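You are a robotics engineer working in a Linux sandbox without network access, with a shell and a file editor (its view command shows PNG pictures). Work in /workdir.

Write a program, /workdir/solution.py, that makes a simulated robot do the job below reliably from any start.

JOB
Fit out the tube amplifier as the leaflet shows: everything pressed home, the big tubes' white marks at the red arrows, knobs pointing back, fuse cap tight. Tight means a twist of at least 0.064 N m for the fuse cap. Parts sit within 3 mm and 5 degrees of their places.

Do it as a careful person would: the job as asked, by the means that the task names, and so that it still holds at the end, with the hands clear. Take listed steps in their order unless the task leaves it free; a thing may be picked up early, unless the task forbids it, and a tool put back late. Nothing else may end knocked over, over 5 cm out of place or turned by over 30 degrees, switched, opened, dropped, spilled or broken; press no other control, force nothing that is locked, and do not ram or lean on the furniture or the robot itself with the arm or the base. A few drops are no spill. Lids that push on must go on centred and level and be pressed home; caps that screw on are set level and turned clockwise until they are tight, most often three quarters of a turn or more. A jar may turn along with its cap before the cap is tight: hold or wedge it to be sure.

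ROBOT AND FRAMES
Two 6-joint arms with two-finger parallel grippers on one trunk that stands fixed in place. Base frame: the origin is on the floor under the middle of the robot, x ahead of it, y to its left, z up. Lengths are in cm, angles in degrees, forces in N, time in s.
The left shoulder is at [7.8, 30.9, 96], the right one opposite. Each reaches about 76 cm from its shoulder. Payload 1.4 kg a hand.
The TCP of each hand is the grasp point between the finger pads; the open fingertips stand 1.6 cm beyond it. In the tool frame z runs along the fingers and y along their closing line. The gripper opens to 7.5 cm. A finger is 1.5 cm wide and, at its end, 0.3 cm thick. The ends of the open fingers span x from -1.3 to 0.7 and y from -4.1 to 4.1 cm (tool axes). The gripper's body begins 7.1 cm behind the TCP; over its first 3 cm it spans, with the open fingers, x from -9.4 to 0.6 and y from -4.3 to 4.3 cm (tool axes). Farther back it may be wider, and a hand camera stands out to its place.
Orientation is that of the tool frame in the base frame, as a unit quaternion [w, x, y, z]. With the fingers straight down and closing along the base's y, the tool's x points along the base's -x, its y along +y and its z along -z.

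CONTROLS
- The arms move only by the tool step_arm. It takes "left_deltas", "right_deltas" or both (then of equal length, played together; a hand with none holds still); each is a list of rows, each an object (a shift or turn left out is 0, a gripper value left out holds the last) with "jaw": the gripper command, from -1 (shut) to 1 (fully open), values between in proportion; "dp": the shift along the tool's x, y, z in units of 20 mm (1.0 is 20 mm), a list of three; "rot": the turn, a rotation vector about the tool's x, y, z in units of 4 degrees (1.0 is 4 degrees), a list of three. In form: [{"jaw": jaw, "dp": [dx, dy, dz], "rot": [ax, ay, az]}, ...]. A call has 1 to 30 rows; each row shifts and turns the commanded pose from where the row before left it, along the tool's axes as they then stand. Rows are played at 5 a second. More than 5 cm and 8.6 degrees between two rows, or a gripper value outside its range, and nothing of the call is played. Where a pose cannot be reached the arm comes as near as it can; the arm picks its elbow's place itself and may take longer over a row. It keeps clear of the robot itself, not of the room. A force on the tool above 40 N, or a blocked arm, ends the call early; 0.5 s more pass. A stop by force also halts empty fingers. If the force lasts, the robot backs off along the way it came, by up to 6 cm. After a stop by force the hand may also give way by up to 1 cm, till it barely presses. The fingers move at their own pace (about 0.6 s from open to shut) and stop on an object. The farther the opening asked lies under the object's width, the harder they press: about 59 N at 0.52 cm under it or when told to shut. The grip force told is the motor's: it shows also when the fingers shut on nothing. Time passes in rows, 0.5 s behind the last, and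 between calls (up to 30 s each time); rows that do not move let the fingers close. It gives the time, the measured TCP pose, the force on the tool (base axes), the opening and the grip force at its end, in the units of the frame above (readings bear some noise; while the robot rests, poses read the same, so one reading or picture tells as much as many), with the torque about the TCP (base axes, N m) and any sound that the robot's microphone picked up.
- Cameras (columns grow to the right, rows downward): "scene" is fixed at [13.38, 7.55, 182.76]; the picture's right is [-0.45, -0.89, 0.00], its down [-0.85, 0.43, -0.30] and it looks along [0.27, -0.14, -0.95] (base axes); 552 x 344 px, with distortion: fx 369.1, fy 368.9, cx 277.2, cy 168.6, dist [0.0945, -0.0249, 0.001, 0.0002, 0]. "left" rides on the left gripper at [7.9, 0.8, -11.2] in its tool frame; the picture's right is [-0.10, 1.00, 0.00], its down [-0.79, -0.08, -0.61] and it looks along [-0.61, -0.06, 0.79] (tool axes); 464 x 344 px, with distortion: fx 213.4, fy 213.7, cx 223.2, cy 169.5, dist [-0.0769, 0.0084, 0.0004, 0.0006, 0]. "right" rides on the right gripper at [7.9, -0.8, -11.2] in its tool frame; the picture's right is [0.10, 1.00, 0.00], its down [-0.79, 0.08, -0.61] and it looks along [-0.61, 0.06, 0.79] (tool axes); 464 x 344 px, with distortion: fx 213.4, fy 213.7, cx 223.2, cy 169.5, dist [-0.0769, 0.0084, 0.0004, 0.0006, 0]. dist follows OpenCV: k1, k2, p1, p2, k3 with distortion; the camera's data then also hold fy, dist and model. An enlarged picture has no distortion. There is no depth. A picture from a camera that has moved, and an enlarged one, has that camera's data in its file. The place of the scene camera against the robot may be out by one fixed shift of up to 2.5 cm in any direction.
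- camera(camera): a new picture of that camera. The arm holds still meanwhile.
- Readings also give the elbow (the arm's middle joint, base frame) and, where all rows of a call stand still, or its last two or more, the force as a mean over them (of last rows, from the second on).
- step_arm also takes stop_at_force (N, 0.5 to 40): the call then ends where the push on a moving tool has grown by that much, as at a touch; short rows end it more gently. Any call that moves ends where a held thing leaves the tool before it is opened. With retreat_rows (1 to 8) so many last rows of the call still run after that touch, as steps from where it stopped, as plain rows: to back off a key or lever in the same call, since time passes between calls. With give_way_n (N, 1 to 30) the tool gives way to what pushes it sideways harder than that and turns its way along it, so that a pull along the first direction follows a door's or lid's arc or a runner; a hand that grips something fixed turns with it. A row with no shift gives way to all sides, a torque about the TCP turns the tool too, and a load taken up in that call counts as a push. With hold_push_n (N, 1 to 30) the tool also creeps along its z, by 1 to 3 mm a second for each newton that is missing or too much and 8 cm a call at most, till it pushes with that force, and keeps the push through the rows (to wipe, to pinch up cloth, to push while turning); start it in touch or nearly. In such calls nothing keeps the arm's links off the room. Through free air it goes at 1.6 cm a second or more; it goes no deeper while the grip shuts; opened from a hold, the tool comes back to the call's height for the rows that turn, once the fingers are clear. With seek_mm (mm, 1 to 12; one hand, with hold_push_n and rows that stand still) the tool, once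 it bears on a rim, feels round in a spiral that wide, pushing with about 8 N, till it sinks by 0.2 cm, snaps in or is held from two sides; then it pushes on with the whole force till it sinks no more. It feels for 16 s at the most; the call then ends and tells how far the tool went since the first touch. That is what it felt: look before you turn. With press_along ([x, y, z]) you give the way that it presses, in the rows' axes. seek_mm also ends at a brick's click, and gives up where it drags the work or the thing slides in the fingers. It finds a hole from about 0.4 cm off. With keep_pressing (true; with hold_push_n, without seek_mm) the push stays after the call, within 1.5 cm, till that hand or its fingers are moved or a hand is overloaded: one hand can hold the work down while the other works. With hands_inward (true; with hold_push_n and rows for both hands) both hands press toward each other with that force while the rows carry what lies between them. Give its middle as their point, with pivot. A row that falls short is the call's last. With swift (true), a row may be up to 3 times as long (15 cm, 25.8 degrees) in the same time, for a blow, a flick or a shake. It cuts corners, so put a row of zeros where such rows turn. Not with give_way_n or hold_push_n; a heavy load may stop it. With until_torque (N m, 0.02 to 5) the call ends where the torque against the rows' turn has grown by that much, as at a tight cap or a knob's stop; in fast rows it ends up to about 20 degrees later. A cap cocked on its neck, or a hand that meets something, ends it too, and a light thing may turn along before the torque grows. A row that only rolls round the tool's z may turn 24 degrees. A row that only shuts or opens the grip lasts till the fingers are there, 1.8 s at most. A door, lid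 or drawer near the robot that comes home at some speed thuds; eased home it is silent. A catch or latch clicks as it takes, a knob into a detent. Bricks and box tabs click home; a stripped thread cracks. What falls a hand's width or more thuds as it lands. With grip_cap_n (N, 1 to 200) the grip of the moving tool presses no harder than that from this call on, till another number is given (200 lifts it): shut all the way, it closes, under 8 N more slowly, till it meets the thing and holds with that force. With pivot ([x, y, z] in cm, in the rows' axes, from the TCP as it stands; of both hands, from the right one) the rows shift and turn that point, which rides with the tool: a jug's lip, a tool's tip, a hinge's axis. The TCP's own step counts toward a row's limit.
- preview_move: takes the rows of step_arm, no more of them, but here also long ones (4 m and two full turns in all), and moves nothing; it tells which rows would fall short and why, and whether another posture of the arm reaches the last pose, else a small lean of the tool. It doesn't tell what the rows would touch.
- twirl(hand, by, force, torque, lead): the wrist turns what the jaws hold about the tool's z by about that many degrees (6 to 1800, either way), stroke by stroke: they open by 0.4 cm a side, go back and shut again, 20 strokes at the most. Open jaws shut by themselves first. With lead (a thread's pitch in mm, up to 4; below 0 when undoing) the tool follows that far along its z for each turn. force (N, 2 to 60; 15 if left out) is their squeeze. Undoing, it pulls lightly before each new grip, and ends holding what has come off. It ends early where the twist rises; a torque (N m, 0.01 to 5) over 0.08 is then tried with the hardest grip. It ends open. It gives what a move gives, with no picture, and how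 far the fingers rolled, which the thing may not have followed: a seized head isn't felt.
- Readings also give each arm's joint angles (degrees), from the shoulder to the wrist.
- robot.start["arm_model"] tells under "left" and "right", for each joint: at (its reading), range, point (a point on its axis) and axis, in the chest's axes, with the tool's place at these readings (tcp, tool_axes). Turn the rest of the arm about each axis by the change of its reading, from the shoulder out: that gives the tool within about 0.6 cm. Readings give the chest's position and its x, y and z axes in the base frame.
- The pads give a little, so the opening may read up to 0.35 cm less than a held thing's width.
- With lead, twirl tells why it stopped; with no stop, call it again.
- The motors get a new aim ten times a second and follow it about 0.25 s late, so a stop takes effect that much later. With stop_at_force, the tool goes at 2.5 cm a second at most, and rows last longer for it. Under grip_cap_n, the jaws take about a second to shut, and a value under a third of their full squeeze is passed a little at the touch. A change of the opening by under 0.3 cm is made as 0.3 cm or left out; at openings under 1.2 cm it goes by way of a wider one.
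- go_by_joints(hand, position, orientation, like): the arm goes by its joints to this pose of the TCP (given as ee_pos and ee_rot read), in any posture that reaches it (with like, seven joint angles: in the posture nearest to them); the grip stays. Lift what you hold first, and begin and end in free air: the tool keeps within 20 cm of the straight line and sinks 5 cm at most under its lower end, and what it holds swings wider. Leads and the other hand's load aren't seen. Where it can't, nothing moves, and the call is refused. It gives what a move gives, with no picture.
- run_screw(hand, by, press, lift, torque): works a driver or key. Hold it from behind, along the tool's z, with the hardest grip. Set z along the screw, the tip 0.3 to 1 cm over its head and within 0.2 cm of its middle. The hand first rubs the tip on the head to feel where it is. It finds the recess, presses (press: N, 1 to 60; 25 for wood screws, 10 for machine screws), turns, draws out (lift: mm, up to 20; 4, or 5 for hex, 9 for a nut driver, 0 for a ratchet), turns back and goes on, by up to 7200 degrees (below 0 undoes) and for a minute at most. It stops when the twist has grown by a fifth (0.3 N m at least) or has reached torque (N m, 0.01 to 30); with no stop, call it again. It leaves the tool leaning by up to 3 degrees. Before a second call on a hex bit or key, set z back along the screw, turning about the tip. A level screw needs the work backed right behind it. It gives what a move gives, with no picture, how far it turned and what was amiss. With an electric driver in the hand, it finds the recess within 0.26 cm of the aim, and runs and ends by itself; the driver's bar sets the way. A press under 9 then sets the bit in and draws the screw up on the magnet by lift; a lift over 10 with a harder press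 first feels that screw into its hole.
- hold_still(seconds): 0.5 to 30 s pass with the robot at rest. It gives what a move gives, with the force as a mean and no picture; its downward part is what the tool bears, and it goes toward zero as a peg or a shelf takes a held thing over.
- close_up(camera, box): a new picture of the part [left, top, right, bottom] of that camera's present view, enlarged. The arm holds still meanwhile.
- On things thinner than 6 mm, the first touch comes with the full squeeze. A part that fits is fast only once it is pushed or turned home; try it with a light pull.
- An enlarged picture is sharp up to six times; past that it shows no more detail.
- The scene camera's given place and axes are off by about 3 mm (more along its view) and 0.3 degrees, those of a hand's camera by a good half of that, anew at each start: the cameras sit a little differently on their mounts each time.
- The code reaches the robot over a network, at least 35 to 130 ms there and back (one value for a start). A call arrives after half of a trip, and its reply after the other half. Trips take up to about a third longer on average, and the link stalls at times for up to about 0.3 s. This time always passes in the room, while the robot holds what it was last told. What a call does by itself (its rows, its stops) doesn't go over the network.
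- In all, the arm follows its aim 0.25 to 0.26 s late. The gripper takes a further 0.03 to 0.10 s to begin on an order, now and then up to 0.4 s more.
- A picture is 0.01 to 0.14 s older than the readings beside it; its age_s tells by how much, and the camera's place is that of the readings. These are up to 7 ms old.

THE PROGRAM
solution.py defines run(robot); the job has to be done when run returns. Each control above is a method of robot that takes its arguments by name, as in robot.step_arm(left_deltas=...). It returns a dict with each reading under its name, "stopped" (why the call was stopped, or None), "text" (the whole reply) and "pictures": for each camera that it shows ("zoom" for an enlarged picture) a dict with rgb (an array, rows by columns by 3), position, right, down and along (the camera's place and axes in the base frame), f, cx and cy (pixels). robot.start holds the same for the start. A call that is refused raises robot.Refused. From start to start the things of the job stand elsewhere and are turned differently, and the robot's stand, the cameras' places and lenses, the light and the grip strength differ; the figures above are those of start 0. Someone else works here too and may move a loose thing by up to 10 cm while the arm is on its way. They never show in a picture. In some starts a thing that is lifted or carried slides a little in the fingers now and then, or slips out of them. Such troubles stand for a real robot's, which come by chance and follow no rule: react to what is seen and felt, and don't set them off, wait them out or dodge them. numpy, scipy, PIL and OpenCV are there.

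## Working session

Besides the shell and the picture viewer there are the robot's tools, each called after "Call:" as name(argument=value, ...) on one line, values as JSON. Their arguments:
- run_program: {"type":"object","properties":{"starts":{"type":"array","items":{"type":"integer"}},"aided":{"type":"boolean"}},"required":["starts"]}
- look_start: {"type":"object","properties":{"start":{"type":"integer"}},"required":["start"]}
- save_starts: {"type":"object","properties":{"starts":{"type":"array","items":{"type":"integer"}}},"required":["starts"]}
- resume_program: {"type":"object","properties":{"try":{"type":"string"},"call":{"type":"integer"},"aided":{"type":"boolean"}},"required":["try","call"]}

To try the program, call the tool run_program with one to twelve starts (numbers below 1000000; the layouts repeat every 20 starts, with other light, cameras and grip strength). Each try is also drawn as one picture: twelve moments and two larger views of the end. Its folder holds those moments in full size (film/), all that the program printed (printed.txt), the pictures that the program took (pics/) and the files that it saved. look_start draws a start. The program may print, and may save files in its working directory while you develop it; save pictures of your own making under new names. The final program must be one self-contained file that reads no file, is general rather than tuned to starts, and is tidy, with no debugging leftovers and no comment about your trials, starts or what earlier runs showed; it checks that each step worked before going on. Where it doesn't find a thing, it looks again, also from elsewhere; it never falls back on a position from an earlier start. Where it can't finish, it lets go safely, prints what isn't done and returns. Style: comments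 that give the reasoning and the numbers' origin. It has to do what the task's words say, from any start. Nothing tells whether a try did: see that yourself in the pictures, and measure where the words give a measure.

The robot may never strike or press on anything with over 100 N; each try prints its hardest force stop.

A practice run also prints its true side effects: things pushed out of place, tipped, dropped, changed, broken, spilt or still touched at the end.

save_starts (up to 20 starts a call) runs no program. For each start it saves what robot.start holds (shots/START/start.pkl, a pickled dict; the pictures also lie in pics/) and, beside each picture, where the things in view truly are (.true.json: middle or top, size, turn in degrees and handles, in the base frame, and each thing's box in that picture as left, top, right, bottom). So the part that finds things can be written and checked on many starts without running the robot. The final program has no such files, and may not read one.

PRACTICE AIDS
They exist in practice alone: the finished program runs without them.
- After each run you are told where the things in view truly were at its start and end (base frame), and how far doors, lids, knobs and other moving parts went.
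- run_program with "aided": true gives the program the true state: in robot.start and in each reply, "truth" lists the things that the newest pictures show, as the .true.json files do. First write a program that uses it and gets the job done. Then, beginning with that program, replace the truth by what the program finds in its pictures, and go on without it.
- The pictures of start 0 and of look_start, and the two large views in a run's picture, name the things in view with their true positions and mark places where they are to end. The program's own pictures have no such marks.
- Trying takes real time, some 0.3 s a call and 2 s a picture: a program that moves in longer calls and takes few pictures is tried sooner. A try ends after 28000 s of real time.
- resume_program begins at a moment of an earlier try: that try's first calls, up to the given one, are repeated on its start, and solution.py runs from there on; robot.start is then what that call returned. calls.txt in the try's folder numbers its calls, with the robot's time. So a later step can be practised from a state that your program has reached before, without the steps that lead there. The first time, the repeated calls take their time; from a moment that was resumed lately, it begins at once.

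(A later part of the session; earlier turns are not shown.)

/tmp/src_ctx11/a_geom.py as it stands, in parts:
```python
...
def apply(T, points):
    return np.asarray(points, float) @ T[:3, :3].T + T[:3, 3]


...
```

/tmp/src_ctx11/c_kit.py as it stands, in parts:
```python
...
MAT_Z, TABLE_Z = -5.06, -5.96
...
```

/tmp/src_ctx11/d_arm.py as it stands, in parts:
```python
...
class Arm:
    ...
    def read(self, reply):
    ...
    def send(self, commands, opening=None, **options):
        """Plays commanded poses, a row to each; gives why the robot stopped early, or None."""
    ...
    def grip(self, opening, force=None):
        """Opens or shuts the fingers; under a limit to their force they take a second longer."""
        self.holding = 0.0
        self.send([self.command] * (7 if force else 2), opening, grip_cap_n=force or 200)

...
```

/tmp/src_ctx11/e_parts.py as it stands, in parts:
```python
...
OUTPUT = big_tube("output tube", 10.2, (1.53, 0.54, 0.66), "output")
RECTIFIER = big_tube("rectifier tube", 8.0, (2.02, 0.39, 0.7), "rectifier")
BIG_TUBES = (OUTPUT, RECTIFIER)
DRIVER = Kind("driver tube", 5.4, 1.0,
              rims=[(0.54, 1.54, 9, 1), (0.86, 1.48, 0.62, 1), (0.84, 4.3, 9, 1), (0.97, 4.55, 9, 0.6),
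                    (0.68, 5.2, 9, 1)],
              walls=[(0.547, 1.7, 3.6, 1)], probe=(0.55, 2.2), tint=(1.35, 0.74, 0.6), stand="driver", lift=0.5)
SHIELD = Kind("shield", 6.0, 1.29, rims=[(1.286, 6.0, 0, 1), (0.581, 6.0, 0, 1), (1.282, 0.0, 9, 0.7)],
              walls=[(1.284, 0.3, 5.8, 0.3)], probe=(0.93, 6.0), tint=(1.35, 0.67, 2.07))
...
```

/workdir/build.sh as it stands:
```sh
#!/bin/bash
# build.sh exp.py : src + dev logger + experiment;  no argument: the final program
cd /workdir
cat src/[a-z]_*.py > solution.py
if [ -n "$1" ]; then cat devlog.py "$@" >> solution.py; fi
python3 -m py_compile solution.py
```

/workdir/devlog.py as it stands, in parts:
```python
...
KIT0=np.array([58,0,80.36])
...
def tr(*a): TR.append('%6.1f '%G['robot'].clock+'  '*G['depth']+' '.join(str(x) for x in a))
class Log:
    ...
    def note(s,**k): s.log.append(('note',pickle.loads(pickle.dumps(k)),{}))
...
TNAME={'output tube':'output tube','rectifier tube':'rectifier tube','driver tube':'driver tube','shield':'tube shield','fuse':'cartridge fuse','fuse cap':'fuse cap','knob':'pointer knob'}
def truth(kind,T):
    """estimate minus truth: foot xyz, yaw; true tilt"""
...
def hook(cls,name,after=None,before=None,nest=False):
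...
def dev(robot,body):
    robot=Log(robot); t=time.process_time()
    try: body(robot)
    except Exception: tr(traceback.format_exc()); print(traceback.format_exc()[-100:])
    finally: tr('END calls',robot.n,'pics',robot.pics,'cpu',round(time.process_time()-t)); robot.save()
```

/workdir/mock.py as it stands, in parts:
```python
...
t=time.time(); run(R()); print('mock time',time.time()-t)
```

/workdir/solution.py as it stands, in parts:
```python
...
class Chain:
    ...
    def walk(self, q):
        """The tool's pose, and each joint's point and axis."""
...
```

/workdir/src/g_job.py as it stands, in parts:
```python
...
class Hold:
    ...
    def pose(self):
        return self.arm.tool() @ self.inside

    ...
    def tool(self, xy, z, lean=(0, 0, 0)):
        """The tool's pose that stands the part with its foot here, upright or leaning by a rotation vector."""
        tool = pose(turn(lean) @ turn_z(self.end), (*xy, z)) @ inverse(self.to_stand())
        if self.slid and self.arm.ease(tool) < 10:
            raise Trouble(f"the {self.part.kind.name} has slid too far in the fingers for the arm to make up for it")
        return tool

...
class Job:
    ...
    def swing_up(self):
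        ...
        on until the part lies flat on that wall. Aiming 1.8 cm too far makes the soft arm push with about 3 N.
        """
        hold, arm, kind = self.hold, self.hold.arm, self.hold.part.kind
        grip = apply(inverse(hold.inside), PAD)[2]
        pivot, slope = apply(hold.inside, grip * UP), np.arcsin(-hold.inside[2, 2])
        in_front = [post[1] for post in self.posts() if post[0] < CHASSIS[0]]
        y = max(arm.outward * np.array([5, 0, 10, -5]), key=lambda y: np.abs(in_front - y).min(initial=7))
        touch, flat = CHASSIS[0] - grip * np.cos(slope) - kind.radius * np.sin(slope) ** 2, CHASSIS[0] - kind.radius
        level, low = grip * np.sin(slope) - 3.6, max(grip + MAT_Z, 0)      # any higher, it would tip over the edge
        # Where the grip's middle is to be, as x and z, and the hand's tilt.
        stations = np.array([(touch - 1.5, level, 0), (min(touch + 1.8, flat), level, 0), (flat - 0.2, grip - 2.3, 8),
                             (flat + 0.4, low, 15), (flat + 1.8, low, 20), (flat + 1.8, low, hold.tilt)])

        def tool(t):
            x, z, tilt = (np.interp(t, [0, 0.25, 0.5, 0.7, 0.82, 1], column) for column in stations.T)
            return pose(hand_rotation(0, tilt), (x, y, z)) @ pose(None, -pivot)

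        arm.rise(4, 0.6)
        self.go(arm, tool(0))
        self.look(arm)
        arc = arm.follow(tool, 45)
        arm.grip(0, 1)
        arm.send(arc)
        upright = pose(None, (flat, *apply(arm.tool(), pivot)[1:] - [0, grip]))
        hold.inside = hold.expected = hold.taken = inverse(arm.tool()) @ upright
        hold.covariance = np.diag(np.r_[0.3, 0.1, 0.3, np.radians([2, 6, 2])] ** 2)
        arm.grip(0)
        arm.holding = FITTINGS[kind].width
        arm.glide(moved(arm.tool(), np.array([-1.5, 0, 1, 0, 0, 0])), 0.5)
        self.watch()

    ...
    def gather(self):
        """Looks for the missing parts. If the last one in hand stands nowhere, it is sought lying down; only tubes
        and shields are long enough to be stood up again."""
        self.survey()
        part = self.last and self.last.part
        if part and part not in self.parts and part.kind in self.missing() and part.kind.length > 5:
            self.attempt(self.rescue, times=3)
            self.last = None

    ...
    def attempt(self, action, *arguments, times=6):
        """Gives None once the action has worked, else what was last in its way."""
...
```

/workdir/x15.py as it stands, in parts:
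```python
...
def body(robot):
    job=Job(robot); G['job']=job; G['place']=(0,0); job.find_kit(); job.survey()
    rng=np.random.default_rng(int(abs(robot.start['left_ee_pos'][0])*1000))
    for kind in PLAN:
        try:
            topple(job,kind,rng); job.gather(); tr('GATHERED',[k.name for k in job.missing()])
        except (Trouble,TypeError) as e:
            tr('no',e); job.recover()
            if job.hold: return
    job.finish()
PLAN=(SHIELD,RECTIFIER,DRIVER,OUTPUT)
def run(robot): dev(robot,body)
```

```bash
cd /workdir; python3 - <<'EOF'
p='src/g_job.py'
s=open(p).read()
old=s[s.index("        level, low = grip * np.sin(slope)"):s.index("        def tool(t):\n            x, z, tilt")]
new='''        level, low = grip * np.sin(slope) - 3.5, max(grip + MAT_Z, 0.3)    # any higher, it would tip over the edge
        # A tube's pins catch on the wall unless the hand rises well; that would draw a shield out of the fingers.
        push, top, squeeze = (0.4, 0.8, 2) if kind is SHIELD else (1.8, grip - 2.3, 1)
        # Where the grip's middle is to be, as x and z, and the hand's tilt.
        stations = np.array([(touch - 1.5, level, 0), (touch + push, level, 0), (flat - 0.2, top, 8),
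                             (flat + 0.6, low, 15), (flat + 1.8, low, 20), (flat + 1.8, low, hold.tilt)])

'''
s=s.replace(old,new)
s=s.replace("        arm.grip(0, 1)\n        arm.send(arc)","        arm.grip(0, squeeze)\n        arm.send(arc)")
s=s.replace("part.kind.length > 5:","part.kind in (*BIG_TUBES, SHIELD):")
s=s.replace('''it is sought lying down; only tubes
        and shields are long enough to be stood up again."""''','''it is sought lying down; only the
        big tubes and the shields are long enough to be stood up again."""''')
open(p,'w').write(s)
p='x15.py'
s=open(p).read()
s=s.replace("job.gather(); tr(","job.attempt(job.rescue,times=2); tr(")
s=s.replace("PLAN=(SHIELD,RECTIFIER,DRIVER,OUTPUT)","PLAN=(SHIELD,SHIELD,SHIELD)")
s=s.replace("(Trouble,TypeError)","(Trouble,TypeError,ValueError)")
open(p,'w').write(s)
EOF
./build.sh x15.py
```

```text
(no output)
```

Call:
run_program(starts=[69,70], aided=true)

```text
start 69: the program ran to its end; ended at 372 s after 315 calls; force stops 0; side effects: none; picture: runs/055_start69/film.png
truly, at the start (base frame, cm): rectifier tube middle [53.0, 30.0, 79.6], turned -55.0 degrees; output tube middle [45.5, 22.5, 80.7], turned -140.0 degrees; output tube middle [45.5, 30.0, 80.7], turned -70.0 degrees; driver tube middle [59.5, -21.5, 78.6], turned -90.0 degrees; driver tube middle [59.5, -26.7, 78.6], turned -90.0 degrees; driver tube middle [59.5, -31.9, 78.6], turned -90.0 degrees; tube shield middle [52.0, -21.1, 78.4], turned -90.0 degrees; tube shield middle [52.0, -26.7, 78.4], turned -90.0 degrees; tube shield middle [52.0, -32.3, 78.4], turned -90.0 degrees; fuse cap middle [60.0, 24.0, 76.6], turned -90.0 degrees; pointer knob middle [43.7, -12.8, 76.4], turned -65.0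 degrees; pointer knob middle [43.7, -18.6, 76.4], turned -130.0 degrees; pointer knob middle [43.7, -24.4, 76.4], turned -25.0 degrees; pointer knob middle [43.7, -30.2, 76.4], turned -105.0 degrees
truly, at the end (base frame, cm): cartridge fuse middle [53.5, 21.5, 77.0], turned -90.0 degrees; rectifier tube middle [53.0, 30.0, 79.6], turned -55.0 degrees; output tube middle [45.5, 22.5, 80.7], turned -140.0 degrees; output tube middle [45.5, 30.0, 80.7], turned -70.0 degrees; driver tube middle [59.5, -21.5, 78.6], turned -90.0 degrees; driver tube middle [59.5, -26.7, 78.6], turned -90.0 degrees; driver tube middle [59.5, -31.9, 78.6], turned -90.0 degrees; tube shield middle [52.0, -21.1, 78.4], turned -90.0 degrees; tube shield middle [51.8, -26.5, 78.4], turned -90.0 degrees; tube shield middle [52.0, -32.3, 78.4], turned -90.0 degrees; fuse cap middle [60.0, 24.0, 76.6], turned -90.0 degrees; pointer knob middle [43.7, -12.8, 76.4], turned -65.0 degrees; pointer knob middle [43.7, -18.6, 76.4], turned -130.0 degrees; pointer knob middle [43.7, -24.4, 76.4], turned -25.0 degrees; pointer knob middle [43.7, -30.2, 76.4], turned -105.0 degrees

start 70: the program ran to its end; ended at 378 s after 317 calls; force stops 0; side effects: none; picture: runs/055_start70/film.png
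truly, at the start (base frame, cm): rectifier tube middle [53.0, 30.0, 79.6], turned -55.0 degrees; output tube middle [45.5, 22.5, 80.7], turned -140.0 degrees; output tube middle [45.5, 30.0, 80.7], turned -70.0 degrees; driver tube middle [59.5, -21.5, 78.6], turned -90.0 degrees; driver tube middle [59.5, -26.7, 78.6], turned -90.0 degrees; driver tube middle [59.5, -31.9, 78.6], turned -90.0 degrees; tube shield middle [52.0, -21.1, 78.4], turned -90.0 degrees; tube shield middle [52.0, -26.7, 78.4], turned -90.0 degrees; tube shield middle [52.0, -32.3, 78.4], turned -90.0 degrees; fuse cap middle [60.0, 24.0, 76.6], turned -90.0 degrees; pointer knob middle [43.7, -12.8, 76.4], turned -65.0 degrees; pointer knob middle [43.7, -18.6, 76.4], turned -130.0 degrees; pointer knob middle [43.7, -24.4, 76.4], turned -25.0 degrees; pointer knob middle [43.7, -30.2, 76.4], turned -105.0 degrees
truly, at the end (base frame, cm): cartridge fuse middle [53.5, 21.5, 77.0], turned -90.0 degrees; rectifier tube middle [53.0, 30.0, 79.6], turned -55.0 degrees; output tube middle [45.5, 22.5, 80.7], turned -140.0 degrees; output tube middle [45.5, 30.0, 80.7], turned -70.0 degrees; driver tube middle [59.5, -21.5, 78.6], turned -90.0 degrees; driver tube middle [59.5, -26.7, 78.6], turned -90.0 degrees; driver tube middle [59.5, -31.9, 78.6], turned -90.0 degrees; tube shield middle [52.0, -21.1, 78.4], turned -90.0 degrees; tube shield middle [51.9, -26.6, 78.4], turned -59.0 degrees; tube shield middle [52.0, -32.3, 78.4], turned -90.0 degrees; fuse cap middle [60.0, 24.0, 76.6], turned -90.0 degrees; pointer knob middle [43.7, -12.8, 76.4], turned -65.0 degrees; pointer knob middle [43.7, -18.6, 76.4], turned -130.0 degrees; pointer knob middle [43.7, -24.4, 76.4], turned -25.0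 degrees; pointer knob middle [43.7, -30.2, 76.4], turned -105.0 degrees
```

```bash
cd /workdir; for s in 69 70; do echo == $s; grep -v -E "inspect|survey|look True|choose|taken| fallen|aim|land" runs/055_start$s/trace.txt | cut -c1-150 | head -70; done
```

```text
== 69
  67.0 TOPPLED shield dir -163 1 [((-6.0, -21.1, -2.0), -90.0, 0), ((-10.1, -28.0, -3.7), -73.0, 90), ((-6.0, -32.3, -2.0), -90.0, 0)]
 108.3 picked 2.44 c [-10.04 -27.95  -3.69] top-yaw -163 tilt 90 err [ 0.06 -0.05 -0.03] tyaw -73.0 tilt 90
 110.7   sw [-11.33 -28.44   1.12] F [ 0.   0.8 -1.6] 2.44 err [ 0.03 -0.06  0.08] tyaw -73.0 tilt 90
 118.0   sw [-14.41  -5.05   0.62] F [0.6 0.3 0.5] 2.44 err [ 0.1   0.1  -0.05] tyaw -104.0 tilt 40
 120.3   sw [-14.61  -5.1    0.34] F [0.6 1.3 0.3] 2.52 err [-0.01  0.05 -0.03] tyaw -103.0 tilt 40
 130.7   sw [-11.44  -5.33   0.46] F [-0.9  0.1  1. ] 2.46 err [1.16 0.03 0.98] tyaw -118.0 tilt 4
 131.8   sw [-11.47  -5.31   0.46] F [-2.4  0.5  0.1] 2.38 err [0.08 0.03 0.34] tyaw -118.0 tilt 4
 133.6   sw [-12.96  -5.29   1.37] F [ 1.   0.  -1.1] 2.38 err [-0.01  0.26  0.35] tyaw -119.0 tilt 4
 133.6 watch sh 0.94/119   [1.8] - [-12.55  -5.44  -3.78] y0.2 t4.1 err [ 0.04  0.1  -0.03] tyaw -119.0 tilt 4 | raw [ 0.04 -0.   -0.03 -0.09 -0.04 -0
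 133.6 swung 2.38 c [-12.76  -5.4   -0.79] top-yaw 169 tilt 4 err [ 0.04  0.1  -0.03] tyaw -119.0 tilt 4
 140.7 watch sh 0.94/118   [1.9] - [ -5.87 -26.45  -2.16] y-0.9 t0.2 err [0.04 0.03 0.  ] tyaw -120.0 tilt 0 | raw [ 0.03 -0.01 -0.03 -0.09 -0.04  0.0
 149.5 RESCUED [((-6.0, -21.1, -2.0), -90.0, 0), ((-6.1, -26.7, -2.0), -120.0, 0), ((-6.0, -32.3, -2.0), -90.0, 0)]
 149.5 GATHERED []
 177.7 TOPPLED shield dir 159 1 [((-6.0, -21.1, -2.0), -90.0, 0), ((-10.1, -25.3, -3.7), -111.0, 90), ((-6.0, -32.3, -2.0), -90.0, 0)]
 220.1 picked 2.41 c [ -9.96 -25.31  -3.72] top-yaw 159 tilt 90 err [ 0.14 -0.01 -0.06] tyaw -111.0 tilt 90
 222.5   sw [-11.16 -24.87   1.23] F [-0.1 -0.4 -0.9] 2.41 err [ 0.08 -0.03  0.03] tyaw -111.0 tilt 90
 229.6   sw [-14.17  -5.13   0.51] F [0.  0.3 0.9] 2.41 err [ 0.09 -0.06 -0.08] tyaw -95.0 tilt 40
 231.9   sw [-14.53  -5.12   0.06] F [-0.9 -1.  -0.1] 2.49 err [-0.09  0.04 -0.03] tyaw -95.0 tilt 40
 242.3   sw [-11.42  -5.29   0.62] F [-1.   1.1  0.7] 2.46 err [ 1.04 -0.03  0.66] tyaw -89.0 tilt 5
 243.3   sw [-11.43  -5.31   0.62] F [ 0.1 -0.1 -0.1] 2.38 err [ 0.19 -0.06  0.18] tyaw -89.0 tilt 5
 245.1   sw [-12.65  -5.19   1.72] F [ 0.5  0.2 -0.5] 2.38 err [-0.02  0.18  0.19] tyaw -89.0 tilt 5
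 245.1 watch sh 0.95/117   [1.3] - [-12.22  -5.36  -3.13] y-0.1 t5.1 err [0.01 0.08 0.02] tyaw -89.0 tilt 5 | raw [ 0.03  0.   -0.02 -0.08 -0.05 -0.05
 245.1 swung 2.38 c [-12.49  -5.32  -0.14] top-yaw 171 tilt 5 err [0.01 0.08 0.02] tyaw -89.0 tilt 5
 252.4 watch sh 0.95/119   [1.3] - [ -6.05 -26.38  -2.12] y-0.7 t0.2 err [-0.04  0.01  0.04] tyaw -90.0 tilt 0 | raw [ 0.03 -0.   -0.02 -0.08 -0.05  0
 261.5 RESCUED [((-6.0, -21.1, -2.0), -90.0, 0), ((-6.2, -26.6, -2.0), -90.0, 0), ((-6.0, -32.3, -2.0), -90.0, 0)]
 261.5 GATHERED []
 288.0 TOPPLED shield dir -174 1 [((-6.0, -21.1, -2.0), -90.0, 0), ((-10.5, -26.9, -3.7), -86.0, 90), ((-6.0, -32.3, -2.0), -90.0, 0)]
 328.1 picked 2.41 c [-10.42 -26.86  -3.73] top-yaw -176 tilt 90 err [-0.02  0.04 -0.07] tyaw -86.0 tilt 90
 330.5   sw [-11.68 -27.02   1.14] F [-0.6  0.2 -0.3] 2.41 err [ 0.    0.05 -0.05] tyaw -86.0 tilt 90
 336.1   sw [-15.23  -5.15  -0.94] F [0.7 0.5 0.7] 2.41 err [-0.04  0.23 -0.01] tyaw -91.0 tilt 70
 338.4   sw [-15.35  -5.27  -1.28] F [-0.5 -0.4 -0.5] 2.46 err [-0.07  0.1  -0.06] tyaw -91.0 tilt 70
 348.8   sw [-11.38  -5.28   0.42] F [-0.8  0.7  0. ] 2.46 err [1.53 0.   1.45] tyaw -89.0 tilt 4
 349.8   sw [-11.4   -5.31   0.41] F [-1.6  0.8 -0.4] 2.38 err [ 0.09 -0.05  0.2 ] tyaw -89.0 tilt 4
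 351.6   sw [-12.73  -5.22   1.45] F [0.6 0.8 0.1] 2.38 err [-0.03  0.24  0.14] tyaw -89.0 tilt 5
 351.6 watch sh 0.94/118   [2.0] - [-12.34  -5.33  -3.5 ] y0.5 t4.7 err [ 0.02  0.12 -0.05] tyaw -89.0 tilt 5 | raw [ 0.03 -0.01 -0.02 -0.09 -0.05 -0.
 351.6 swung 2.38 c [-12.58  -5.28  -0.51] top-yaw 168 tilt 5 err [ 0.02  0.12 -0.05] tyaw -89.0 tilt 5
 358.5 watch sh 0.97/123   [2.0] - [ -6.2  -26.36  -2.4 ] y-0.6 t0.3 err [ 0.01  0.05 -0.04] tyaw -90.0 tilt 0 | raw [ 0.03 -0.01 -0.02 -0.1  -0.04  0
 367.3 RESCUED [((-6.0, -21.1, -2.0), -90.0, 0), ((-6.2, -26.5, -2.0), -90.0, 0), ((-6.0, -32.3, -2.0), -90.0, 0)]
 367.3 GATHERED []
 371.9 END calls 315 pics 213 cpu 93
== 70
  69.5 TOPPLED shield dir -164 1 [((-6.0, -21.1, -2.0), -90.0, 0), ((-10.2, -27.2, -3.7), -81.0, 90), ((-6.0, -32.3, -2.0), -90.0, 0)]
 110.8 picked 2.38 c [-10.16 -27.14  -3.7 ] top-yaw -172 tilt 90 err [0.04 0.06 0.06] tyaw -82.0 tilt 90
 113.2   sw [-11.39 -27.38   1.27] F [-1.2 -0.5 -0.4] 2.38 err [0.02 0.06 0.02] tyaw -82.0 tilt 90
 118.7   sw [-14.85  -5.15   0.11] F [-0.8 -1.4 -0.1] 2.38 err [ 0.14 -0.01  0.08] tyaw -90.0 tilt 50
 121.0   sw [-14.86  -4.98  -0.21] F [-1.9  0.3 -0.4] 2.46 err [ 0.03  0.07 -0.03] tyaw -90.0 tilt 50
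 131.5   sw [-11.55  -5.27   0.18] F [-0.7  0.6  0.5] 2.46 err [1.3  0.1  1.14] tyaw -88.0 tilt 6
 132.6   sw [-11.54  -5.26   0.19] F [-1.4 -0.1  0.3] 2.38 err [0.22 0.09 0.33] tyaw -88.0 tilt 6
 134.4   sw [-12.61  -5.3    1.24] F [ 0.9  0.6 -0.8] 2.38 err [0.06 0.26 0.29] tyaw -89.0 tilt 7
 134.4 watch sh 0.96/122   [1.8] - [-12.05  -5.46  -3.61] y0.0 t6.6 err [0.01 0.07 0.03] tyaw -89.0 tilt 7 | raw [ 0.03 -0.   -0.02 -0.06 -0.07 -0.1 ]
 134.4 swung 2.38 c [-12.39  -5.43  -0.63] top-yaw 176 tilt 7 err [0.01 0.07 0.03] tyaw -89.0 tilt 7
 141.5 watch sh 0.97/123   [1.8] - [ -5.76 -26.47  -2.26] y-1.3 t0.3 err [0.05 0.01 0.  ] tyaw -90.0 tilt 0 | raw [ 0.03 -0.01 -0.02 -0.08 -0.06  0.04
 150.6 RESCUED [((-6.0, -21.1, -2.0), -90.0, 0), ((-6.0, -26.7, -2.0), -90.0, 0), ((-6.0, -32.3, -2.0), -90.0, 0)]
 150.6 GATHERED []
 177.3 TOPPLED shield dir 159 1 [((-6.0, -21.1, -2.0), -90.0, 0), ((-10.1, -25.2, -3.7), -111.0, 90), ((-6.0, -32.3, -2.0), -90.0, 0)]
 221.3 picked 2.42 c [-10.02 -25.21  -3.72] top-yaw 159 tilt 90 err [ 0.18  0.09 -0.06] tyaw -111.0 tilt 90
 223.7   sw [-11.28 -24.83   1.27] F [ 0.   0.5 -1.3] 2.42 err [ 0.14  0.06 -0.02] tyaw -111.0 tilt 90
 230.3   sw [-14.15  -5.2    0.4 ] F [-1.8 -0.9 -1. ] 2.42 err [ 0.2  -0.11 -0.03] tyaw -73.0 tilt 40
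 232.7   sw [-14.19  -5.03   0.2 ] F [-3.2 -1.3 -0.3] 2.5 err [ 0.06  0.06 -0.03] tyaw -72.0 tilt 39
 243.2   sw [-10.98  -5.15   1.3 ] F [-3.6 -1.   4.6] 2.46 err [1.46 0.06 0.65] tyaw -59.0 tilt 4
 244.2   sw [-10.99  -5.16   1.27] F [-3.   0.3  4.1] 2.38 err [0.11 0.04 0.21] tyaw -59.0 tilt 4
 246.1   sw [-12.21  -4.96   2.28] F [ 1.  -0.3 -0.8] 2.38 err [-0.09  0.25  0.23] tyaw -59.0 tilt 4
 246.1 watch sh 0.98/127   [1.5] - [-12.23  -5.18  -2.65] y0.2 t4.0 err [-0.04  0.06  0.01] tyaw -59.0 tilt 4 | raw [ 0.02 -0.   -0.01 -0.1  -0.04 -0.
 246.1 swung 2.38 c [-12.44  -5.14   0.35] top-yaw 167 tilt 4 err [-0.04  0.06  0.01] tyaw -59.0 tilt 4
 253.6 watch sh 0.99/129   [1.5] - [ -5.92 -26.23  -2.43] y-0.9 t0.4 err [0.   0.06 0.13] tyaw -60.0 tilt 0 | raw [ 0.02 -0.01 -0.02 -0.11 -0.03  0.03
 263.1 RESCUED [((-6.0, -21.1, -2.0), -90.0, 0), ((-5.9, -26.7, -2.0), -60.0, 0), ((-6.0, -32.3, -2.0), -90.0, 0)]
 263.1 GATHERED []
 289.9 TOPPLED shield dir -174 1 [((-6.0, -21.1, -2.0), -90.0, 0), ((-10.4, -27.1, -3.7), -85.0, 90), ((-6.0, -32.3, -2.0), -90.0, 0)]
 297.2 RESYNC [-0.08 -0.75  1.56 -0.97 -0.06 -0.1 ]
 302.3 RESYNC [-0.05  0.81 -1.82  1.25  0.2   0.1 ]
 332.7 picked 2.42 c [-10.38 -27.08  -3.72] top-yaw -175 tilt 90 err [ 0.02  0.12 -0.06] tyaw -85.0 tilt 90
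 335.2   sw [-11.87 -27.27   0.86] F [-0.9  0.2 -1. ] 2.42 err [0.01 0.13 0.02] tyaw -85.0 tilt 90
 340.7   sw [-15.23  -5.29  -0.58] F [-2.5 -1.8 -0.2] 2.42 err [0.02 0.08 0.03] tyaw -76.0 tilt 60
 343.1   sw [-15.33  -5.23  -0.9 ] F [-1.2 -0.7  0.3] 2.5 err [-0.09  0.04 -0.09] tyaw -75.0 tilt 60
 353.5   sw [-11.52  -5.27   0.12] F [-1.7  0.7 -0.7] 2.46 err [1.49 0.13 1.29] tyaw -59.0 tilt 3
 355.1   sw [-11.52  -5.28   0.11] F [-1.4  0.7  0.1] 2.38 err [0.11 0.09 0.01] tyaw -59.0 tilt 3
 356.9   sw [-12.9   -5.09   1.21] F [ 1.2 -0.2 -1.2] 2.38 err [-0.16  0.29  0.01] tyaw -59.0 tilt 3
 356.9 watch sh 0.94/118   [1.8] - [-12.39  -5.22  -3.45] y-0.1 t2.9 err [0.06 0.1  0.01] tyaw -59.0 tilt 3 | raw [ 0.01 -0.01 -0.   -0.08 -0.03 -0.09
 356.9 swung 2.38 c [-12.54  -5.2   -0.45] top-yaw 174 tilt 3 err [0.06 0.1  0.01] tyaw -59.0 tilt 3
 364.0 watch sh 0.93/115   [1.8] - [ -6.09 -26.27  -2.29] y-0.9 t0.5 err [ 0.04  0.04 -0.03] tyaw -60.0 tilt 1 | raw [ 0.01 -0.01 -0.01 -0.09 -0.03  0
 373.0 RESCUED [((-6.0, -21.1, -2.0), -90.0, 0), ((-6.1, -26.6, -2.0), -59.0, 0), ((-6.0, -32.3, -2.0), -90.0, 0)]
 373.0 GATHERED []
 377.9 END calls 317 pics 215 cpu 90
```

```bash
cd /workdir; cp -r src /tmp/src_ctx12a; cat x1.py; cat > x1.py <<'EOF'
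def tt(kind): return [(tuple(np.round(np.array(t['centre'])-KIT0,1).tolist()),t['yaw'],t['tilt']) for t in G['robot'].last.get('truth') or [] if t['name']==TNAME[kind.name]]
def ls(kind,T): return 'c %s top-yaw %.0f tilt %.0f %s'%(apply(T,[0,0,kind.length/2]),np.degrees(np.arctan2(T[1,2],T[0,2])),np.degrees(np.arccos(T[2,2])),truth(kind,T))
def _fp(r,kind,guesses,shot,view):
    G['robot'].note(tag='fallen',camera=view.camera,kind=kind.name,pose=r[1],posts=view.posts,clock=G['robot'].clock,side=G['job'].working.side,opening=G['job'].working.opening)
    if r[0]>.68 or len(guesses)==1: tr('fallen %.2f'%r[0],ls(kind,r[1]))
hook(None,'fallen_pose',_fp)
hook(Job,'pick_up',lambda r,j,arm,kind,T:tr('picked',arm.opening,ls(kind,j.hold.pose())))
hook(Job,'swing_up',lambda r,j:tr('swung',j.hold.arm.opening,ls(j.hold.part.kind,j.hold.pose())))
hook(Job,'rescue',lambda r,j:tr('RESCUED',tt(j.last.part.kind)),lambda j:tr('RESCUE',tt(j.last.part.kind)))
_run=run
def run(robot): dev(robot,_run)
EOF
./build.sh x1.py && OMP_NUM_THREADS=1 timeout 550 python3 mock.py | tail -8
```

```text
_run=run
def run(robot): dev(robot,_run)
All parts are home and the fuse cap is tight.
mock time 127.9059054851532
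```

Call:
run_program(starts=[53,54,71,72,73,74], aided=true)

```text
start 53: the program ran to its end; ended at 1208 s after 779 calls; force stops 0; side effects: none; picture: runs/056_start53/film.png
truly, at the start (base frame, cm): rectifier tube middle [53.0, 30.0, 79.6], turned -55.0 degrees; output tube middle [45.5, 22.5, 80.7], turned -140.0 degrees; output tube middle [45.5, 30.0, 80.7], turned -70.0 degrees; driver tube middle [59.5, -21.5, 78.6], turned -90.0 degrees; driver tube middle [59.5, -26.7, 78.6], turned -90.0 degrees; driver tube middle [59.5, -31.9, 78.6], turned -90.0 degrees; tube shield middle [52.0, -21.1, 78.4], turned -90.0 degrees; tube shield middle [52.0, -26.7, 78.4], turned -90.0 degrees; tube shield middle [52.0, -32.3, 78.4], turned -90.0 degrees; fuse cap middle [60.0, 24.0, 76.6], turned -90.0 degrees; pointer knob middle [43.7, -12.8, 76.4], turned -65.0 degrees; pointer knob middle [43.7, -18.6, 76.4], turned -130.0 degrees; pointer knob middle [43.7, -24.4, 76.4], turned -25.0 degrees; pointer knob middle [43.7, -30.2, 76.4], turned -105.0 degrees; amplifier kit board middle [55.0, 0.0, 75.7], turned -90.0 degrees; amplifier chassis middle [58.0, 0.0, 81.2], turned -90.0 degrees
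truly, at the end (base frame, cm): rectifier tube middle [58.1, 13.0, 84.5], turned -89.0 degrees; output tube middle [58.1, 6.5, 85.6], turned -91.0 degrees; output tube middle [58.1, 0.0, 85.6], turned -91.0 degrees; tube shield middle [58.1, -12.5, 83.4], turned -89.0 degrees; tube shield middle [58.1, -6.5, 83.4], turned -90.0 degrees; tube shield middle [64.1, -12.5, 83.4], turned -90.0 degrees; fuse cap middle [51.5, 13.0, 83.0], turned -88.0 degrees; pointer knob middle [51.5, -1.0, 81.7], turned -90.0 degrees; pointer knob middle [51.5, 4.5, 81.7], turned -90.0 degrees; pointer knob middle [51.5, -12.0, 81.7], turned -90.0 degrees; pointer knob middle [51.5, -6.5, 81.7], turned -89.0 degrees
All parts are home and the fuse cap is tight.

start 54: the program ran to its end; ended at 1213 s after 814 calls; force stops 0; side effects: none; picture: runs/056_start54/film.png
truly, at the start (base frame, cm): rectifier tube middle [53.0, 30.0, 79.6], turned -55.0 degrees; output tube middle [45.5, 22.5, 80.7], turned -140.0 degrees; output tube middle [45.5, 30.0, 80.7], turned -70.0 degrees; driver tube middle [59.5, -21.5, 78.6], turned -90.0 degrees; driver tube middle [59.5, -26.7, 78.6], turned -90.0 degrees; driver tube middle [59.5, -31.9, 78.6], turned -90.0 degrees; tube shield middle [52.0, -21.1, 78.4], turned -90.0 degrees; tube shield middle [52.0, -26.7, 78.4], turned -90.0 degrees; tube shield middle [52.0, -32.3, 78.4], turned -90.0 degrees; fuse cap middle [60.0, 24.0, 76.6], turned -90.0 degrees; pointer knob middle [43.7, -12.8, 76.4], turned -65.0 degrees; pointer knob middle [43.7, -18.6, 76.4], turned -130.0 degrees; pointer knob middle [43.7, -24.4, 76.4], turned -25.0 degrees
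truly, at the end (base frame, cm): rectifier tube middle [58.1, 13.0, 84.5], turned -89.0 degrees; output tube middle [58.1, 6.5, 85.6], turned -91.0 degrees; output tube middle [58.1, 0.0, 85.6], turned -90.0 degrees; tube shield middle [58.1, -12.5, 83.4], turned -90.0 degrees; tube shield middle [58.1, -6.5, 83.4], turned -89.0 degrees; tube shield middle [64.1, -12.5, 83.4], turned -90.0 degrees; fuse cap middle [51.5, 13.0, 83.0], turned -89.0 degrees; pointer knob middle [51.5, 4.5, 81.7], turned -90.0 degrees; pointer knob middle [51.5, -12.0, 81.7], turned -90.0 degrees; pointer knob middle [51.5, -1.0, 81.7], turned -90.0 degrees; pointer knob middle [51.5, -6.5, 81.7], turned -89.0 degrees
All parts are home and the fuse cap is tight.

start 71: the program ran to its end; ended at 1166 s after 756 calls; force stops 0; side effects: none; picture: runs/056_start71/film.png
truly, at the start (base frame, cm): rectifier tube middle [53.0, 30.0, 79.6], turned -55.0 degrees; output tube middle [45.5, 22.5, 80.7], turned -140.0 degrees; output tube middle [45.5, 30.0, 80.7], turned -70.0 degrees; driver tube middle [59.5, -21.5, 78.6], turned -90.0 degrees; driver tube middle [59.5, -26.7, 78.6], turned -90.0 degrees; driver tube middle [59.5, -31.9, 78.6], turned -90.0 degrees; tube shield middle [52.0, -21.1, 78.4], turned -90.0 degrees; tube shield middle [52.0, -26.7, 78.4], turned -90.0 degrees; tube shield middle [52.0, -32.3, 78.4], turned -90.0 degrees; fuse cap middle [60.0, 24.0, 76.6], turned -90.0 degrees; pointer knob middle [43.7, -12.8, 76.4], turned -65.0 degrees; pointer knob middle [43.7, -18.6, 76.4], turned -130.0 degrees; pointer knob middle [43.7, -24.4, 76.4], turned -25.0 degrees; pointer knob middle [43.7, -30.2, 76.4], turned -105.0 degrees
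truly, at the end (base frame, cm): rectifier tube middle [58.1, 13.0, 84.5], turned -89.0 degrees; output tube middle [58.1, 6.5, 85.6], turned -90.0 degrees; output tube middle [58.1, 0.0, 85.6], turned -90.0 degrees; tube shield middle [58.1, -12.5, 83.4], turned -90.0 degrees; tube shield middle [58.1, -6.5, 83.4], turned -88.0 degrees; tube shield middle [64.1, -12.5, 83.4], turned -91.0 degrees; fuse cap middle [51.5, 13.0, 83.0], turned -89.0 degrees; pointer knob middle [51.5, 4.5, 81.7], turned -89.0 degrees; pointer knob middle [51.5, -12.0, 81.7], turned -88.0 degrees; pointer knob middle [51.5, -1.0, 81.7], turned -90.0 degrees; pointer knob middle [51.5, -6.5, 81.7], turned -90.0 degrees
All parts are home and the fuse cap is tight.

start 72: the program ran to its end; ended at 1198 s after 771 calls; force stops 0; side effects: none; picture: runs/056_start72/film.png
truly, at the start (base frame, cm): rectifier tube middle [53.0, 30.0, 79.6], turned -55.0 degrees; output tube middle [45.5, 22.5, 80.7], turned -140.0 degrees; output tube middle [45.5, 30.0, 80.7], turned -70.0 degrees; driver tube middle [59.5, -21.5, 78.6], turned -90.0 degrees; driver tube middle [59.5, -26.7, 78.6], turned -90.0 degrees; driver tube middle [59.5, -31.9, 78.6], turned -90.0 degrees; tube shield middle [52.0, -21.1, 78.4], turned -90.0 degrees; tube shield middle [52.0, -26.7, 78.4], turned -90.0 degrees; tube shield middle [52.0, -32.3, 78.4], turned -90.0 degrees; fuse cap middle [60.0, 24.0, 76.6], turned -90.0 degrees; pointer knob middle [43.7, -12.8, 76.4], turned -65.0 degrees; pointer knob middle [43.7, -18.6, 76.4], turned -130.0 degrees; pointer knob middle [43.7, -24.4, 76.4], turned -25.0 degrees; pointer knob middle [43.7, -30.2, 76.4], turned -105.0 degrees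; amplifier kit board middle [55.0, 0.0, 75.7], turned -90.0 degrees; amplifier chassis middle [58.0, 0.0, 81.2], turned -90.0 degrees
truly, at the end (base frame, cm): rectifier tube middle [58.0, 13.0, 84.5], turned -90.0 degrees; output tube middle [58.0, 6.5, 85.6], turned -90.0 degrees; output tube middle [58.0, 0.0, 85.6], turned -90.0 degrees; tube shield middle [58.0, -12.5, 83.4], turned -90.0 degrees; tube shield middle [58.0, -6.5, 83.4], turned -90.0 degrees; tube shield middle [64.0, -12.5, 83.4], turned -88.0 degrees; fuse cap middle [51.4, 13.0, 83.0], turned -89.0 degrees; pointer knob middle [51.4, 4.5, 81.7], turned -91.0 degrees; pointer knob middle [51.4, -1.0, 81.7], turned -90.0 degrees; pointer knob middle [51.4, -12.0, 81.7], turned -89.0 degrees; pointer knob middle [51.4, -6.5, 81.7], turned -90.0 degrees
All parts are home and the fuse cap is tight.

start 73: the program ran to its end; ended at 1172 s after 764 calls; force stops 0; side effects: none; picture: runs/056_start73/film.png
truly, at the start (base frame, cm): rectifier tube middle [53.0, 30.0, 79.6], turned -55.0 degrees; output tube middle [45.5, 22.5, 80.7], turned -140.0 degrees; output tube middle [45.5, 30.0, 80.7], turned -70.0 degrees; driver tube middle [59.5, -21.5, 78.6], turned -90.0 degrees; driver tube middle [59.5, -26.7, 78.6], turned -90.0 degrees; driver tube middle [59.5, -31.9, 78.6], turned -90.0 degrees; tube shield middle [52.0, -21.1, 78.4], turned -90.0 degrees; tube shield middle [52.0, -26.7, 78.4], turned -90.0 degrees; tube shield middle [52.0, -32.3, 78.4], turned -90.0 degrees; fuse cap middle [60.0, 24.0, 76.6], turned -90.0 degrees; pointer knob middle [43.7, -12.8, 76.4], turned -65.0 degrees; pointer knob middle [43.7, -18.6, 76.4], turned -130.0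 degrees; pointer knob middle [43.7, -24.4, 76.4], turned -25.0 degrees; pointer knob middle [43.7, -30.2, 76.4], turned -105.0 degrees; amplifier kit board middle [55.0, 0.0, 75.7], turned -90.0 degrees; amplifier chassis middle [58.0, 0.0, 81.2], turned -90.0 degrees
truly, at the end (base frame, cm): rectifier tube middle [58.1, 13.0, 84.5], turned -89.0 degrees; output tube middle [58.1, 6.5, 85.6], turned -90.0 degrees; output tube middle [58.1, 0.0, 85.6], turned -90.0 degrees; tube shield middle [58.1, -12.5, 83.4], turned -90.0 degrees; tube shield middle [58.1, -6.5, 83.4], turned -90.0 degrees; tube shield middle [64.1, -12.5, 83.4], turned -88.0 degrees; fuse cap middle [51.5, 13.0, 83.0], turned -89.0 degrees; pointer knob middle [51.5, -1.0, 81.7], turned -89.0 degrees; pointer knob middle [51.5, 4.5, 81.7], turned -90.0 degrees; pointer knob middle [51.5, -12.0, 81.7], turned -89.0 degrees; pointer knob middle [51.5, -6.5, 81.7], turned -89.0 degrees
All parts are home and the fuse cap is tight.

start 74: the program ran to its end; ended at 1274 s after 815 calls; force stops 0; side effects: none; picture: runs/056_start74/film.png
truly, at the start (base frame, cm): rectifier tube middle [53.0, 30.0, 79.6], turned -55.0 degrees; output tube middle [45.5, 22.5, 80.7], turned -140.0 degrees; output tube middle [45.5, 30.0, 80.7], turned -70.0 degrees; driver tube middle [59.5, -21.5, 78.6], turned -90.0 degrees; driver tube middle [59.5, -26.7, 78.6], turned -90.0 degrees; driver tube middle [59.5, -31.9, 78.6], turned -90.0 degrees; tube shield middle [52.0, -21.1, 78.4], turned -90.0 degrees; tube shield middle [52.0, -26.7, 78.4], turned -90.0 degrees; tube shield middle [52.0, -32.3, 78.4], turned -90.0 degrees; fuse cap middle [60.0, 24.0, 76.6],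 turned -90.0 degrees; pointer knob middle [43.7, -12.8, 76.4], turned -65.0 degrees; pointer knob middle [43.7, -18.6, 76.4], turned -130.0 degrees; pointer knob middle [43.7, -24.4, 76.4], turned -25.0 degrees; pointer knob middle [43.7, -30.2, 76.4], turned -105.0 degrees
truly, at the end (base frame, cm): rectifier tube middle [58.0, 13.0, 84.5], turned -90.0 degrees; output tube middle [58.0, 6.5, 85.6], turned -91.0 degrees; output tube middle [58.1, 0.0, 85.6], turned -90.0 degrees; tube shield middle [58.1, -12.5, 83.4], turned -90.0 degrees; tube shield middle [58.1, -6.5, 83.4], turned -91.0 degrees; tube shield middle [64.1, -12.5, 83.4], turned -90.0 degrees; fuse cap middle [51.4, 13.0, 83.0], turned -90.0 degrees; pointer knob middle [51.5, -1.0, 81.7], turned -89.0 degrees; pointer knob middle [51.5, 4.5, 81.7], turned -91.0 degrees; pointer knob middle [51.5, -12.0, 81.7], turned -89.0 degrees; pointer knob middle [51.5, -6.5, 81.7], turned -90.0 degrees
All parts are home and the fuse cap is tight.
```

```bash
cd /workdir; for s in 53 54 71 72 73 74; do echo == $s; grep -E "TROUBLE|RESCUE|SLID|held thing|picked|swung|END" runs/056_start$s/trace.txt | cut -c1-170 | head -14; done
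```

```text
== 53
 191.9 watch sh 0.86/247 [None, 0.82] SLID [14.8, 1.1] M [-4.86 30.06 -2.42] y-144.5 t6.9 err [-0.22  0.1   0.11] yaw -0.5 tilt 6 | raw [ 0.01 -0.   -0.01 -0.   -0.    0.
 199.6 watch sh 0.83/245  SLID [0.9] M [ 0.03 13.42  3.86] y-179.5 t0.7 err [-0.07  0.17  0.02] yaw -0.5 tilt 2 | raw [ 0.01  0.   -0.02  0.03  0.06  0.17]
 206.6 watch sh 0.90/261  SLID [1.0] M [-0.11 12.9   2.14] y179.7 t0.1 err [-0.11  0.09 -0.  ] yaw -0.3 tilt 1 | raw [-0.   -0.   -0.02 -0.08  0.09 -0.09]
 213.8 watch sh 0.92/279  SLID [1.4] M [-0.05 13.01  0.83] y-180.0 t0.9 err [-0.09  0.08 -0.01] yaw -1.0 tilt 2 | raw [-0.   -0.01 -0.04  0.05  0.17  0.01]
1207.6 END calls 779 pics 376 cpu 265
== 54
1212.5 END calls 814 pics 416 cpu 276
== 71
  58.0 watch sh 0.87/303  SLID [4.8, 0.4] M [0.18 0.59 3.73] y174.3 t2.3 err [ 0.03  0.06 -0.02] yaw 0.3 tilt 3 | raw [-0.  0.  0.  0.  0. -0.]
  64.9 watch sh 0.83/288  SLID [0.7] M [-0.16  0.03  2.04] y179.9 t0.5 err [-0.04  0.1  -0.  ] yaw -0.1 tilt 1 | raw [-0.01  0.02  0.    0.1   0.15  0.06]
  72.1 watch sh 0.86/302  SLID [1.3] M [-0.03  0.03  1.04] y-180.0 t0.7 err [-0.07  0.1   0.  ] yaw 0.0 tilt 1 | raw [-0.03  0.03  0.01  0.11  0.33  0.04]
 926.8 TROUBLE take a part isn't where it was
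1165.6 END calls 756 pics 383 cpu 287
== 72
1019.7 TROUBLE take a part isn't where it was
1197.8 END calls 771 pics 384 cpu 278
== 73
1171.6 END calls 764 pics 375 cpu 265
== 74
1274.3 END calls 815 pics 392 cpu 269
```

```bash
cd /workdir; ./build.sh; awk 'length>120{print FILENAME": "FNR": "length}' solution.py; python3 - <<'EOF'
import ast,re
src=open('/workdir/solution.py').read(); tree=ast.parse(src)
names=set()
for n in ast.walk(tree):
    if isinstance(n,(ast.FunctionDef,ast.ClassDef)): names.add(n.name)
    if isinstance(n,(ast.Import,ast.ImportFrom)):
        for a in n.names: names.add(a.asname or a.name)
for n in tree.body:
    if isinstance(n,ast.Assign):
        for t in ast.walk(n.targets[0]):
            if isinstance(t,ast.Name): names.add(t.id)
for nm in sorted(names):
    if len(re.findall(r'\b'+re.escape(nm)+r'\b',src))<2: print('unused',nm)
attrs=set(re.findall(r'self\.(\w+)',src))
for a in sorted(attrs):
    if len(re.findall(r'\.'+a+r'\b',src))<2: print('attr once',a)
for f in ast.walk(tree):
    if isinstance(f,ast.FunctionDef):
        st={x.id for x in ast.walk(f) if isinstance(x,ast.Name) and isinstance(x.ctx,ast.Store)}|{a.arg for a in f.args.args}
        ld={x.id for x in ast.walk(f) if isinstance(x,ast.Name) and isinstance(x.ctx,ast.Load)}
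        u=st-ld-{'_','self'}
        if u: print(f.name,u)
EOF
grep -n -i -E "\b(trial|run [0-9]|start [0-9]|earlier run|practice|debug|todo)" solution.py; wc solution.py; cat src/a_geom.py | head -50
```

```text
unused __getitem__
unused __len__
unused run
attr once MOUNT
attr once OFFSET
attr once aim_knob
attr once check
attr once choose
attr once find_fallen
attr once gather
attr once hook_on
attr once lay_back
attr once loose
attr once lower
attr once pick_up
attr once plans
attr once press
attr once ramp
attr once recover
attr once rescue
attr once screw
attr once search
attr once survey
attr once survey_from
attr once swing_up
attr once turn_round
clearance {'z0'}
  2151  14354 112115 solution.py
"""Fits out the tube amplifier in the leaflet's order: big tubes, drivers, shields, fuse, fuse cap, knobs.

The sockets forgive about 1 mm, while the arms' readings are off by several millimetres and degrees. So the kit
itself serves as the yardstick: before every grasp and every insertion the hand's camera fits the kit's edges,
and a filter learns from that how the arm truly stands. Each part is found in the pictures, measured again in the
fingers, felt into its place, pressed until it snaps and looked at once more. A step that fails is tried anew
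from what the pictures then show.
"""
from contextlib import suppress
from dataclasses import dataclass
from functools import lru_cache
from itertools import product

import cv2
import numpy as np
from scipy.spatial.transform import Rotation

UP = np.array([0.0, 0.0, 1.0])


# ------------------------------------------------------------------ poses
# A pose is a 4x4 matrix; lengths are in cm, angles in radians unless a name or comment says degrees.

def turn(vector):
    return cv2.Rodrigues(np.asarray(vector, float))[0]


def turn_z(degrees):
    return turn([0.0, 0.0, np.radians(degrees)])


def turn_vector(matrix):
    return Rotation.from_matrix(matrix).as_rotvec()


def pose(rotation=None, position=(0.0, 0.0, 0.0)):
    T = np.eye(4)
    if rotation is not None:
        T[:3, :3] = rotation
    T[:3, 3] = position
    return T


def inverse(T):
    return pose(T[:3, :3].T, -T[:3, :3].T @ T[:3, 3])


def apply(T, points):
    return np.asarray(points, float) @ T[:3, :3].T + T[:3, 3]
```

```bash
cd /workdir; sed -n '/def find_fallen/,/def examine/p' src/g_job.py
```

```text
    def find_fallen(self, arm, kind):
        """The pose that best fits such a part lying on its side. True ones reach 0.75 from one lookout or another."""
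        found = [(0.7, None)]
        for lookout in LOOKOUTS + EDGE_LOOKOUTS:
            self.go(arm, arm.mirrored(*lookout), FULL_OPENING)
            shots = self.look(arm) or arm.pictures()
            view = View(arm.camera(), self.posts(), arm.covered)
            for place, yaw in fallen_candidates(shots[0], view, kind):
                guesses = fallen_guesses(kind, place, yaw, view)
                found.append(fallen_pose(kind, guesses, arm.close_up(hull(kind, guesses[0], margin=0.8)), view))
        return max(found, key=lambda entry: entry[0])[1]

    def pick_up(self, arm, kind, T):
        """Takes a lying part from above, the hand facing its foot, and gives the pose that the hand took it in."""
        fitting = FITTINGS[kind]
        heights = min(fitting.grip + 0.5, kind.length - 2.5) + np.array([0.8, 0, -0.8])

        def way():
            for height, tilt in product(heights, (50, 40, 30, 20)):
                point = apply(T, height * UP)
                point[2] = max(point[2], support(point) + 2.1)      # the fingertips reach 1.75 cm below the TCP
                tool = pose(hand_rotation(np.degrees(np.arctan2(-T[1, 2], -T[0, 2])), tilt), point)
                if self.stance(arm, tool, 4, fitting.width + 1.0, self.posts()) > 0:
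                    return tool
            raise Trouble(f"the {kind.name} lies where the fingers can't get at it")

        for _ in range(2):
            self.go(arm, lifted(way(), 4), fitting.width + 1.0)
            self.look(arm)
            view = View(arm.camera(), self.posts(), arm.covered)
            share, T = fallen_pose(kind, [T], arm.close_up(hull(kind, T, margin=0.8)), view)
            if share < 0.5:
                raise Trouble(f"the {kind.name} doesn't lie where it seemed to")
        tool = way()
        arm.glide(tool)
        arm.settle(tool, rows=8)
        arm.grip(0)
        if abs(arm.opening - fitting.width) > 0.3:
            raise Trouble(f"the fingers didn't close squarely on the {kind.name}")
        arm.holding = arm.opening
        self.parts.append(Part(kind, T))
        self.hold = Hold(arm, self.parts[-1], self.last.tilt, 0)
        self.hold.origin = self.last.origin
        return tool

    def swing_up(self):
        """Swings a lying part upright in the fingers, since the wrist hasn't the room to turn it that far.

        Under a light grip its foot is leant on the chassis's front. The hand goes up and over it, and then down and
        on until the part lies flat on that wall. Aiming 1.8 cm too far makes the soft arm push with about 3 N.
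        """
        hold, arm, kind = self.hold, self.hold.arm, self.hold.part.kind
        grip = apply(inverse(hold.inside), PAD)[2]
        pivot, slope = apply(hold.inside, grip * UP), np.arcsin(-hold.inside[2, 2])
        in_front = [post[1] for post in self.posts() if post[0] < CHASSIS[0]]
        y = max(arm.outward * np.array([5, 0, 10, -5]), key=lambda y: np.abs(in_front - y).min(initial=7))
        touch, flat = CHASSIS[0] - grip * np.cos(slope) - kind.radius * np.sin(slope) ** 2, CHASSIS[0] - kind.radius
        level, low = grip * np.sin(slope) - 3.5, max(grip + MAT_Z, 0.3)    # any higher, it would tip over the edge
        # A tube's pins catch on the wall unless the hand rises well; that would draw a shield out of the fingers.
        push, top, squeeze = (0.4, 0.8, 2) if kind is SHIELD else (1.8, grip - 2.3, 1)
        # Where the grip's middle is to be, as x and z, and the hand's tilt.
        stations = np.array([(touch - 1.5, level, 0), (touch + push, level, 0), (flat - 0.2, top, 8),
                             (flat + 0.6, low, 15), (flat + 1.8, low, 20), (flat + 1.8, low, hold.tilt)])

        def tool(t):
            x, z, tilt = (np.interp(t, [0, 0.25, 0.5, 0.7, 0.82, 1], column) for column in stations.T)
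            return pose(hand_rotation(0, tilt), (x, y, z)) @ pose(None, -pivot)

        arm.rise(4, 0.6)
        self.go(arm, tool(0))
        self.look(arm)
        arc = arm.follow(tool, 45)
        arm.grip(0, squeeze)
        arm.send(arc)
        upright = pose(None, (flat, *apply(arm.tool(), pivot)[1:] - [0, grip]))
        hold.inside = hold.expected = hold.taken = inverse(arm.tool()) @ upright
        hold.covariance = np.diag(np.r_[0.3, 0.1, 0.3, np.radians([2, 6, 2])] ** 2)
        arm.grip(0)
        arm.holding = FITTINGS[kind].width
        arm.glide(moved(arm.tool(), np.array([-1.5, 0, 1, 0, 0, 0])), 0.5)
        self.watch()

    def lay_back(self, tool):
        """Lays the part down where it was picked up; under a light grip it swings flat as it meets the ground."""
        arm, part = self.hold.arm, self.hold.part
        self.go(arm, lifted(tool, part.kind.length))
        arm.grip(0, 1)
        arm.send(arm.line(tool, 0.5))
        arm.grip(FITTINGS[part.kind].width + 1.0)
        self.parts.remove(part)
        self.hold = None
        arm.rise(4)

    def rescue(self):
        """Stands the part that was last in hand where it was taken from, after it has fallen on its side."""
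        arm, kind = self.last.arm, self.last.part.kind
        if self.hold is None:
            T = self.find_fallen(arm, kind)
            if T is None:
                raise Trouble(f"the {kind.name} has fallen and isn't to be seen")
            tool = self.pick_up(arm, kind, T)
            try:
                self.swing_up()
            except Trouble:
                if arm.holding:
                    self.lay_back(tool)
                raise
        part = self.hold.part
        self.set_down(yaw_of(self.hold.pose()) + self.last.facing - arm.facing())
        self.look(arm)
        self.inspect(arm, part)

    def gather(self):
        """Looks for the missing parts. If the last one in hand stands nowhere, it is sought lying down; only the
        big tubes and the shields are long enough to be stood up again."""
        self.survey()
        part = self.last and self.last.part
        if part and part not in self.parts and part.kind in self.missing() and part.kind in (*BIG_TUBES, SHIELD):
            self.attempt(self.rescue, times=3)
            self.last = None

    def examine(self, arm, part):
```

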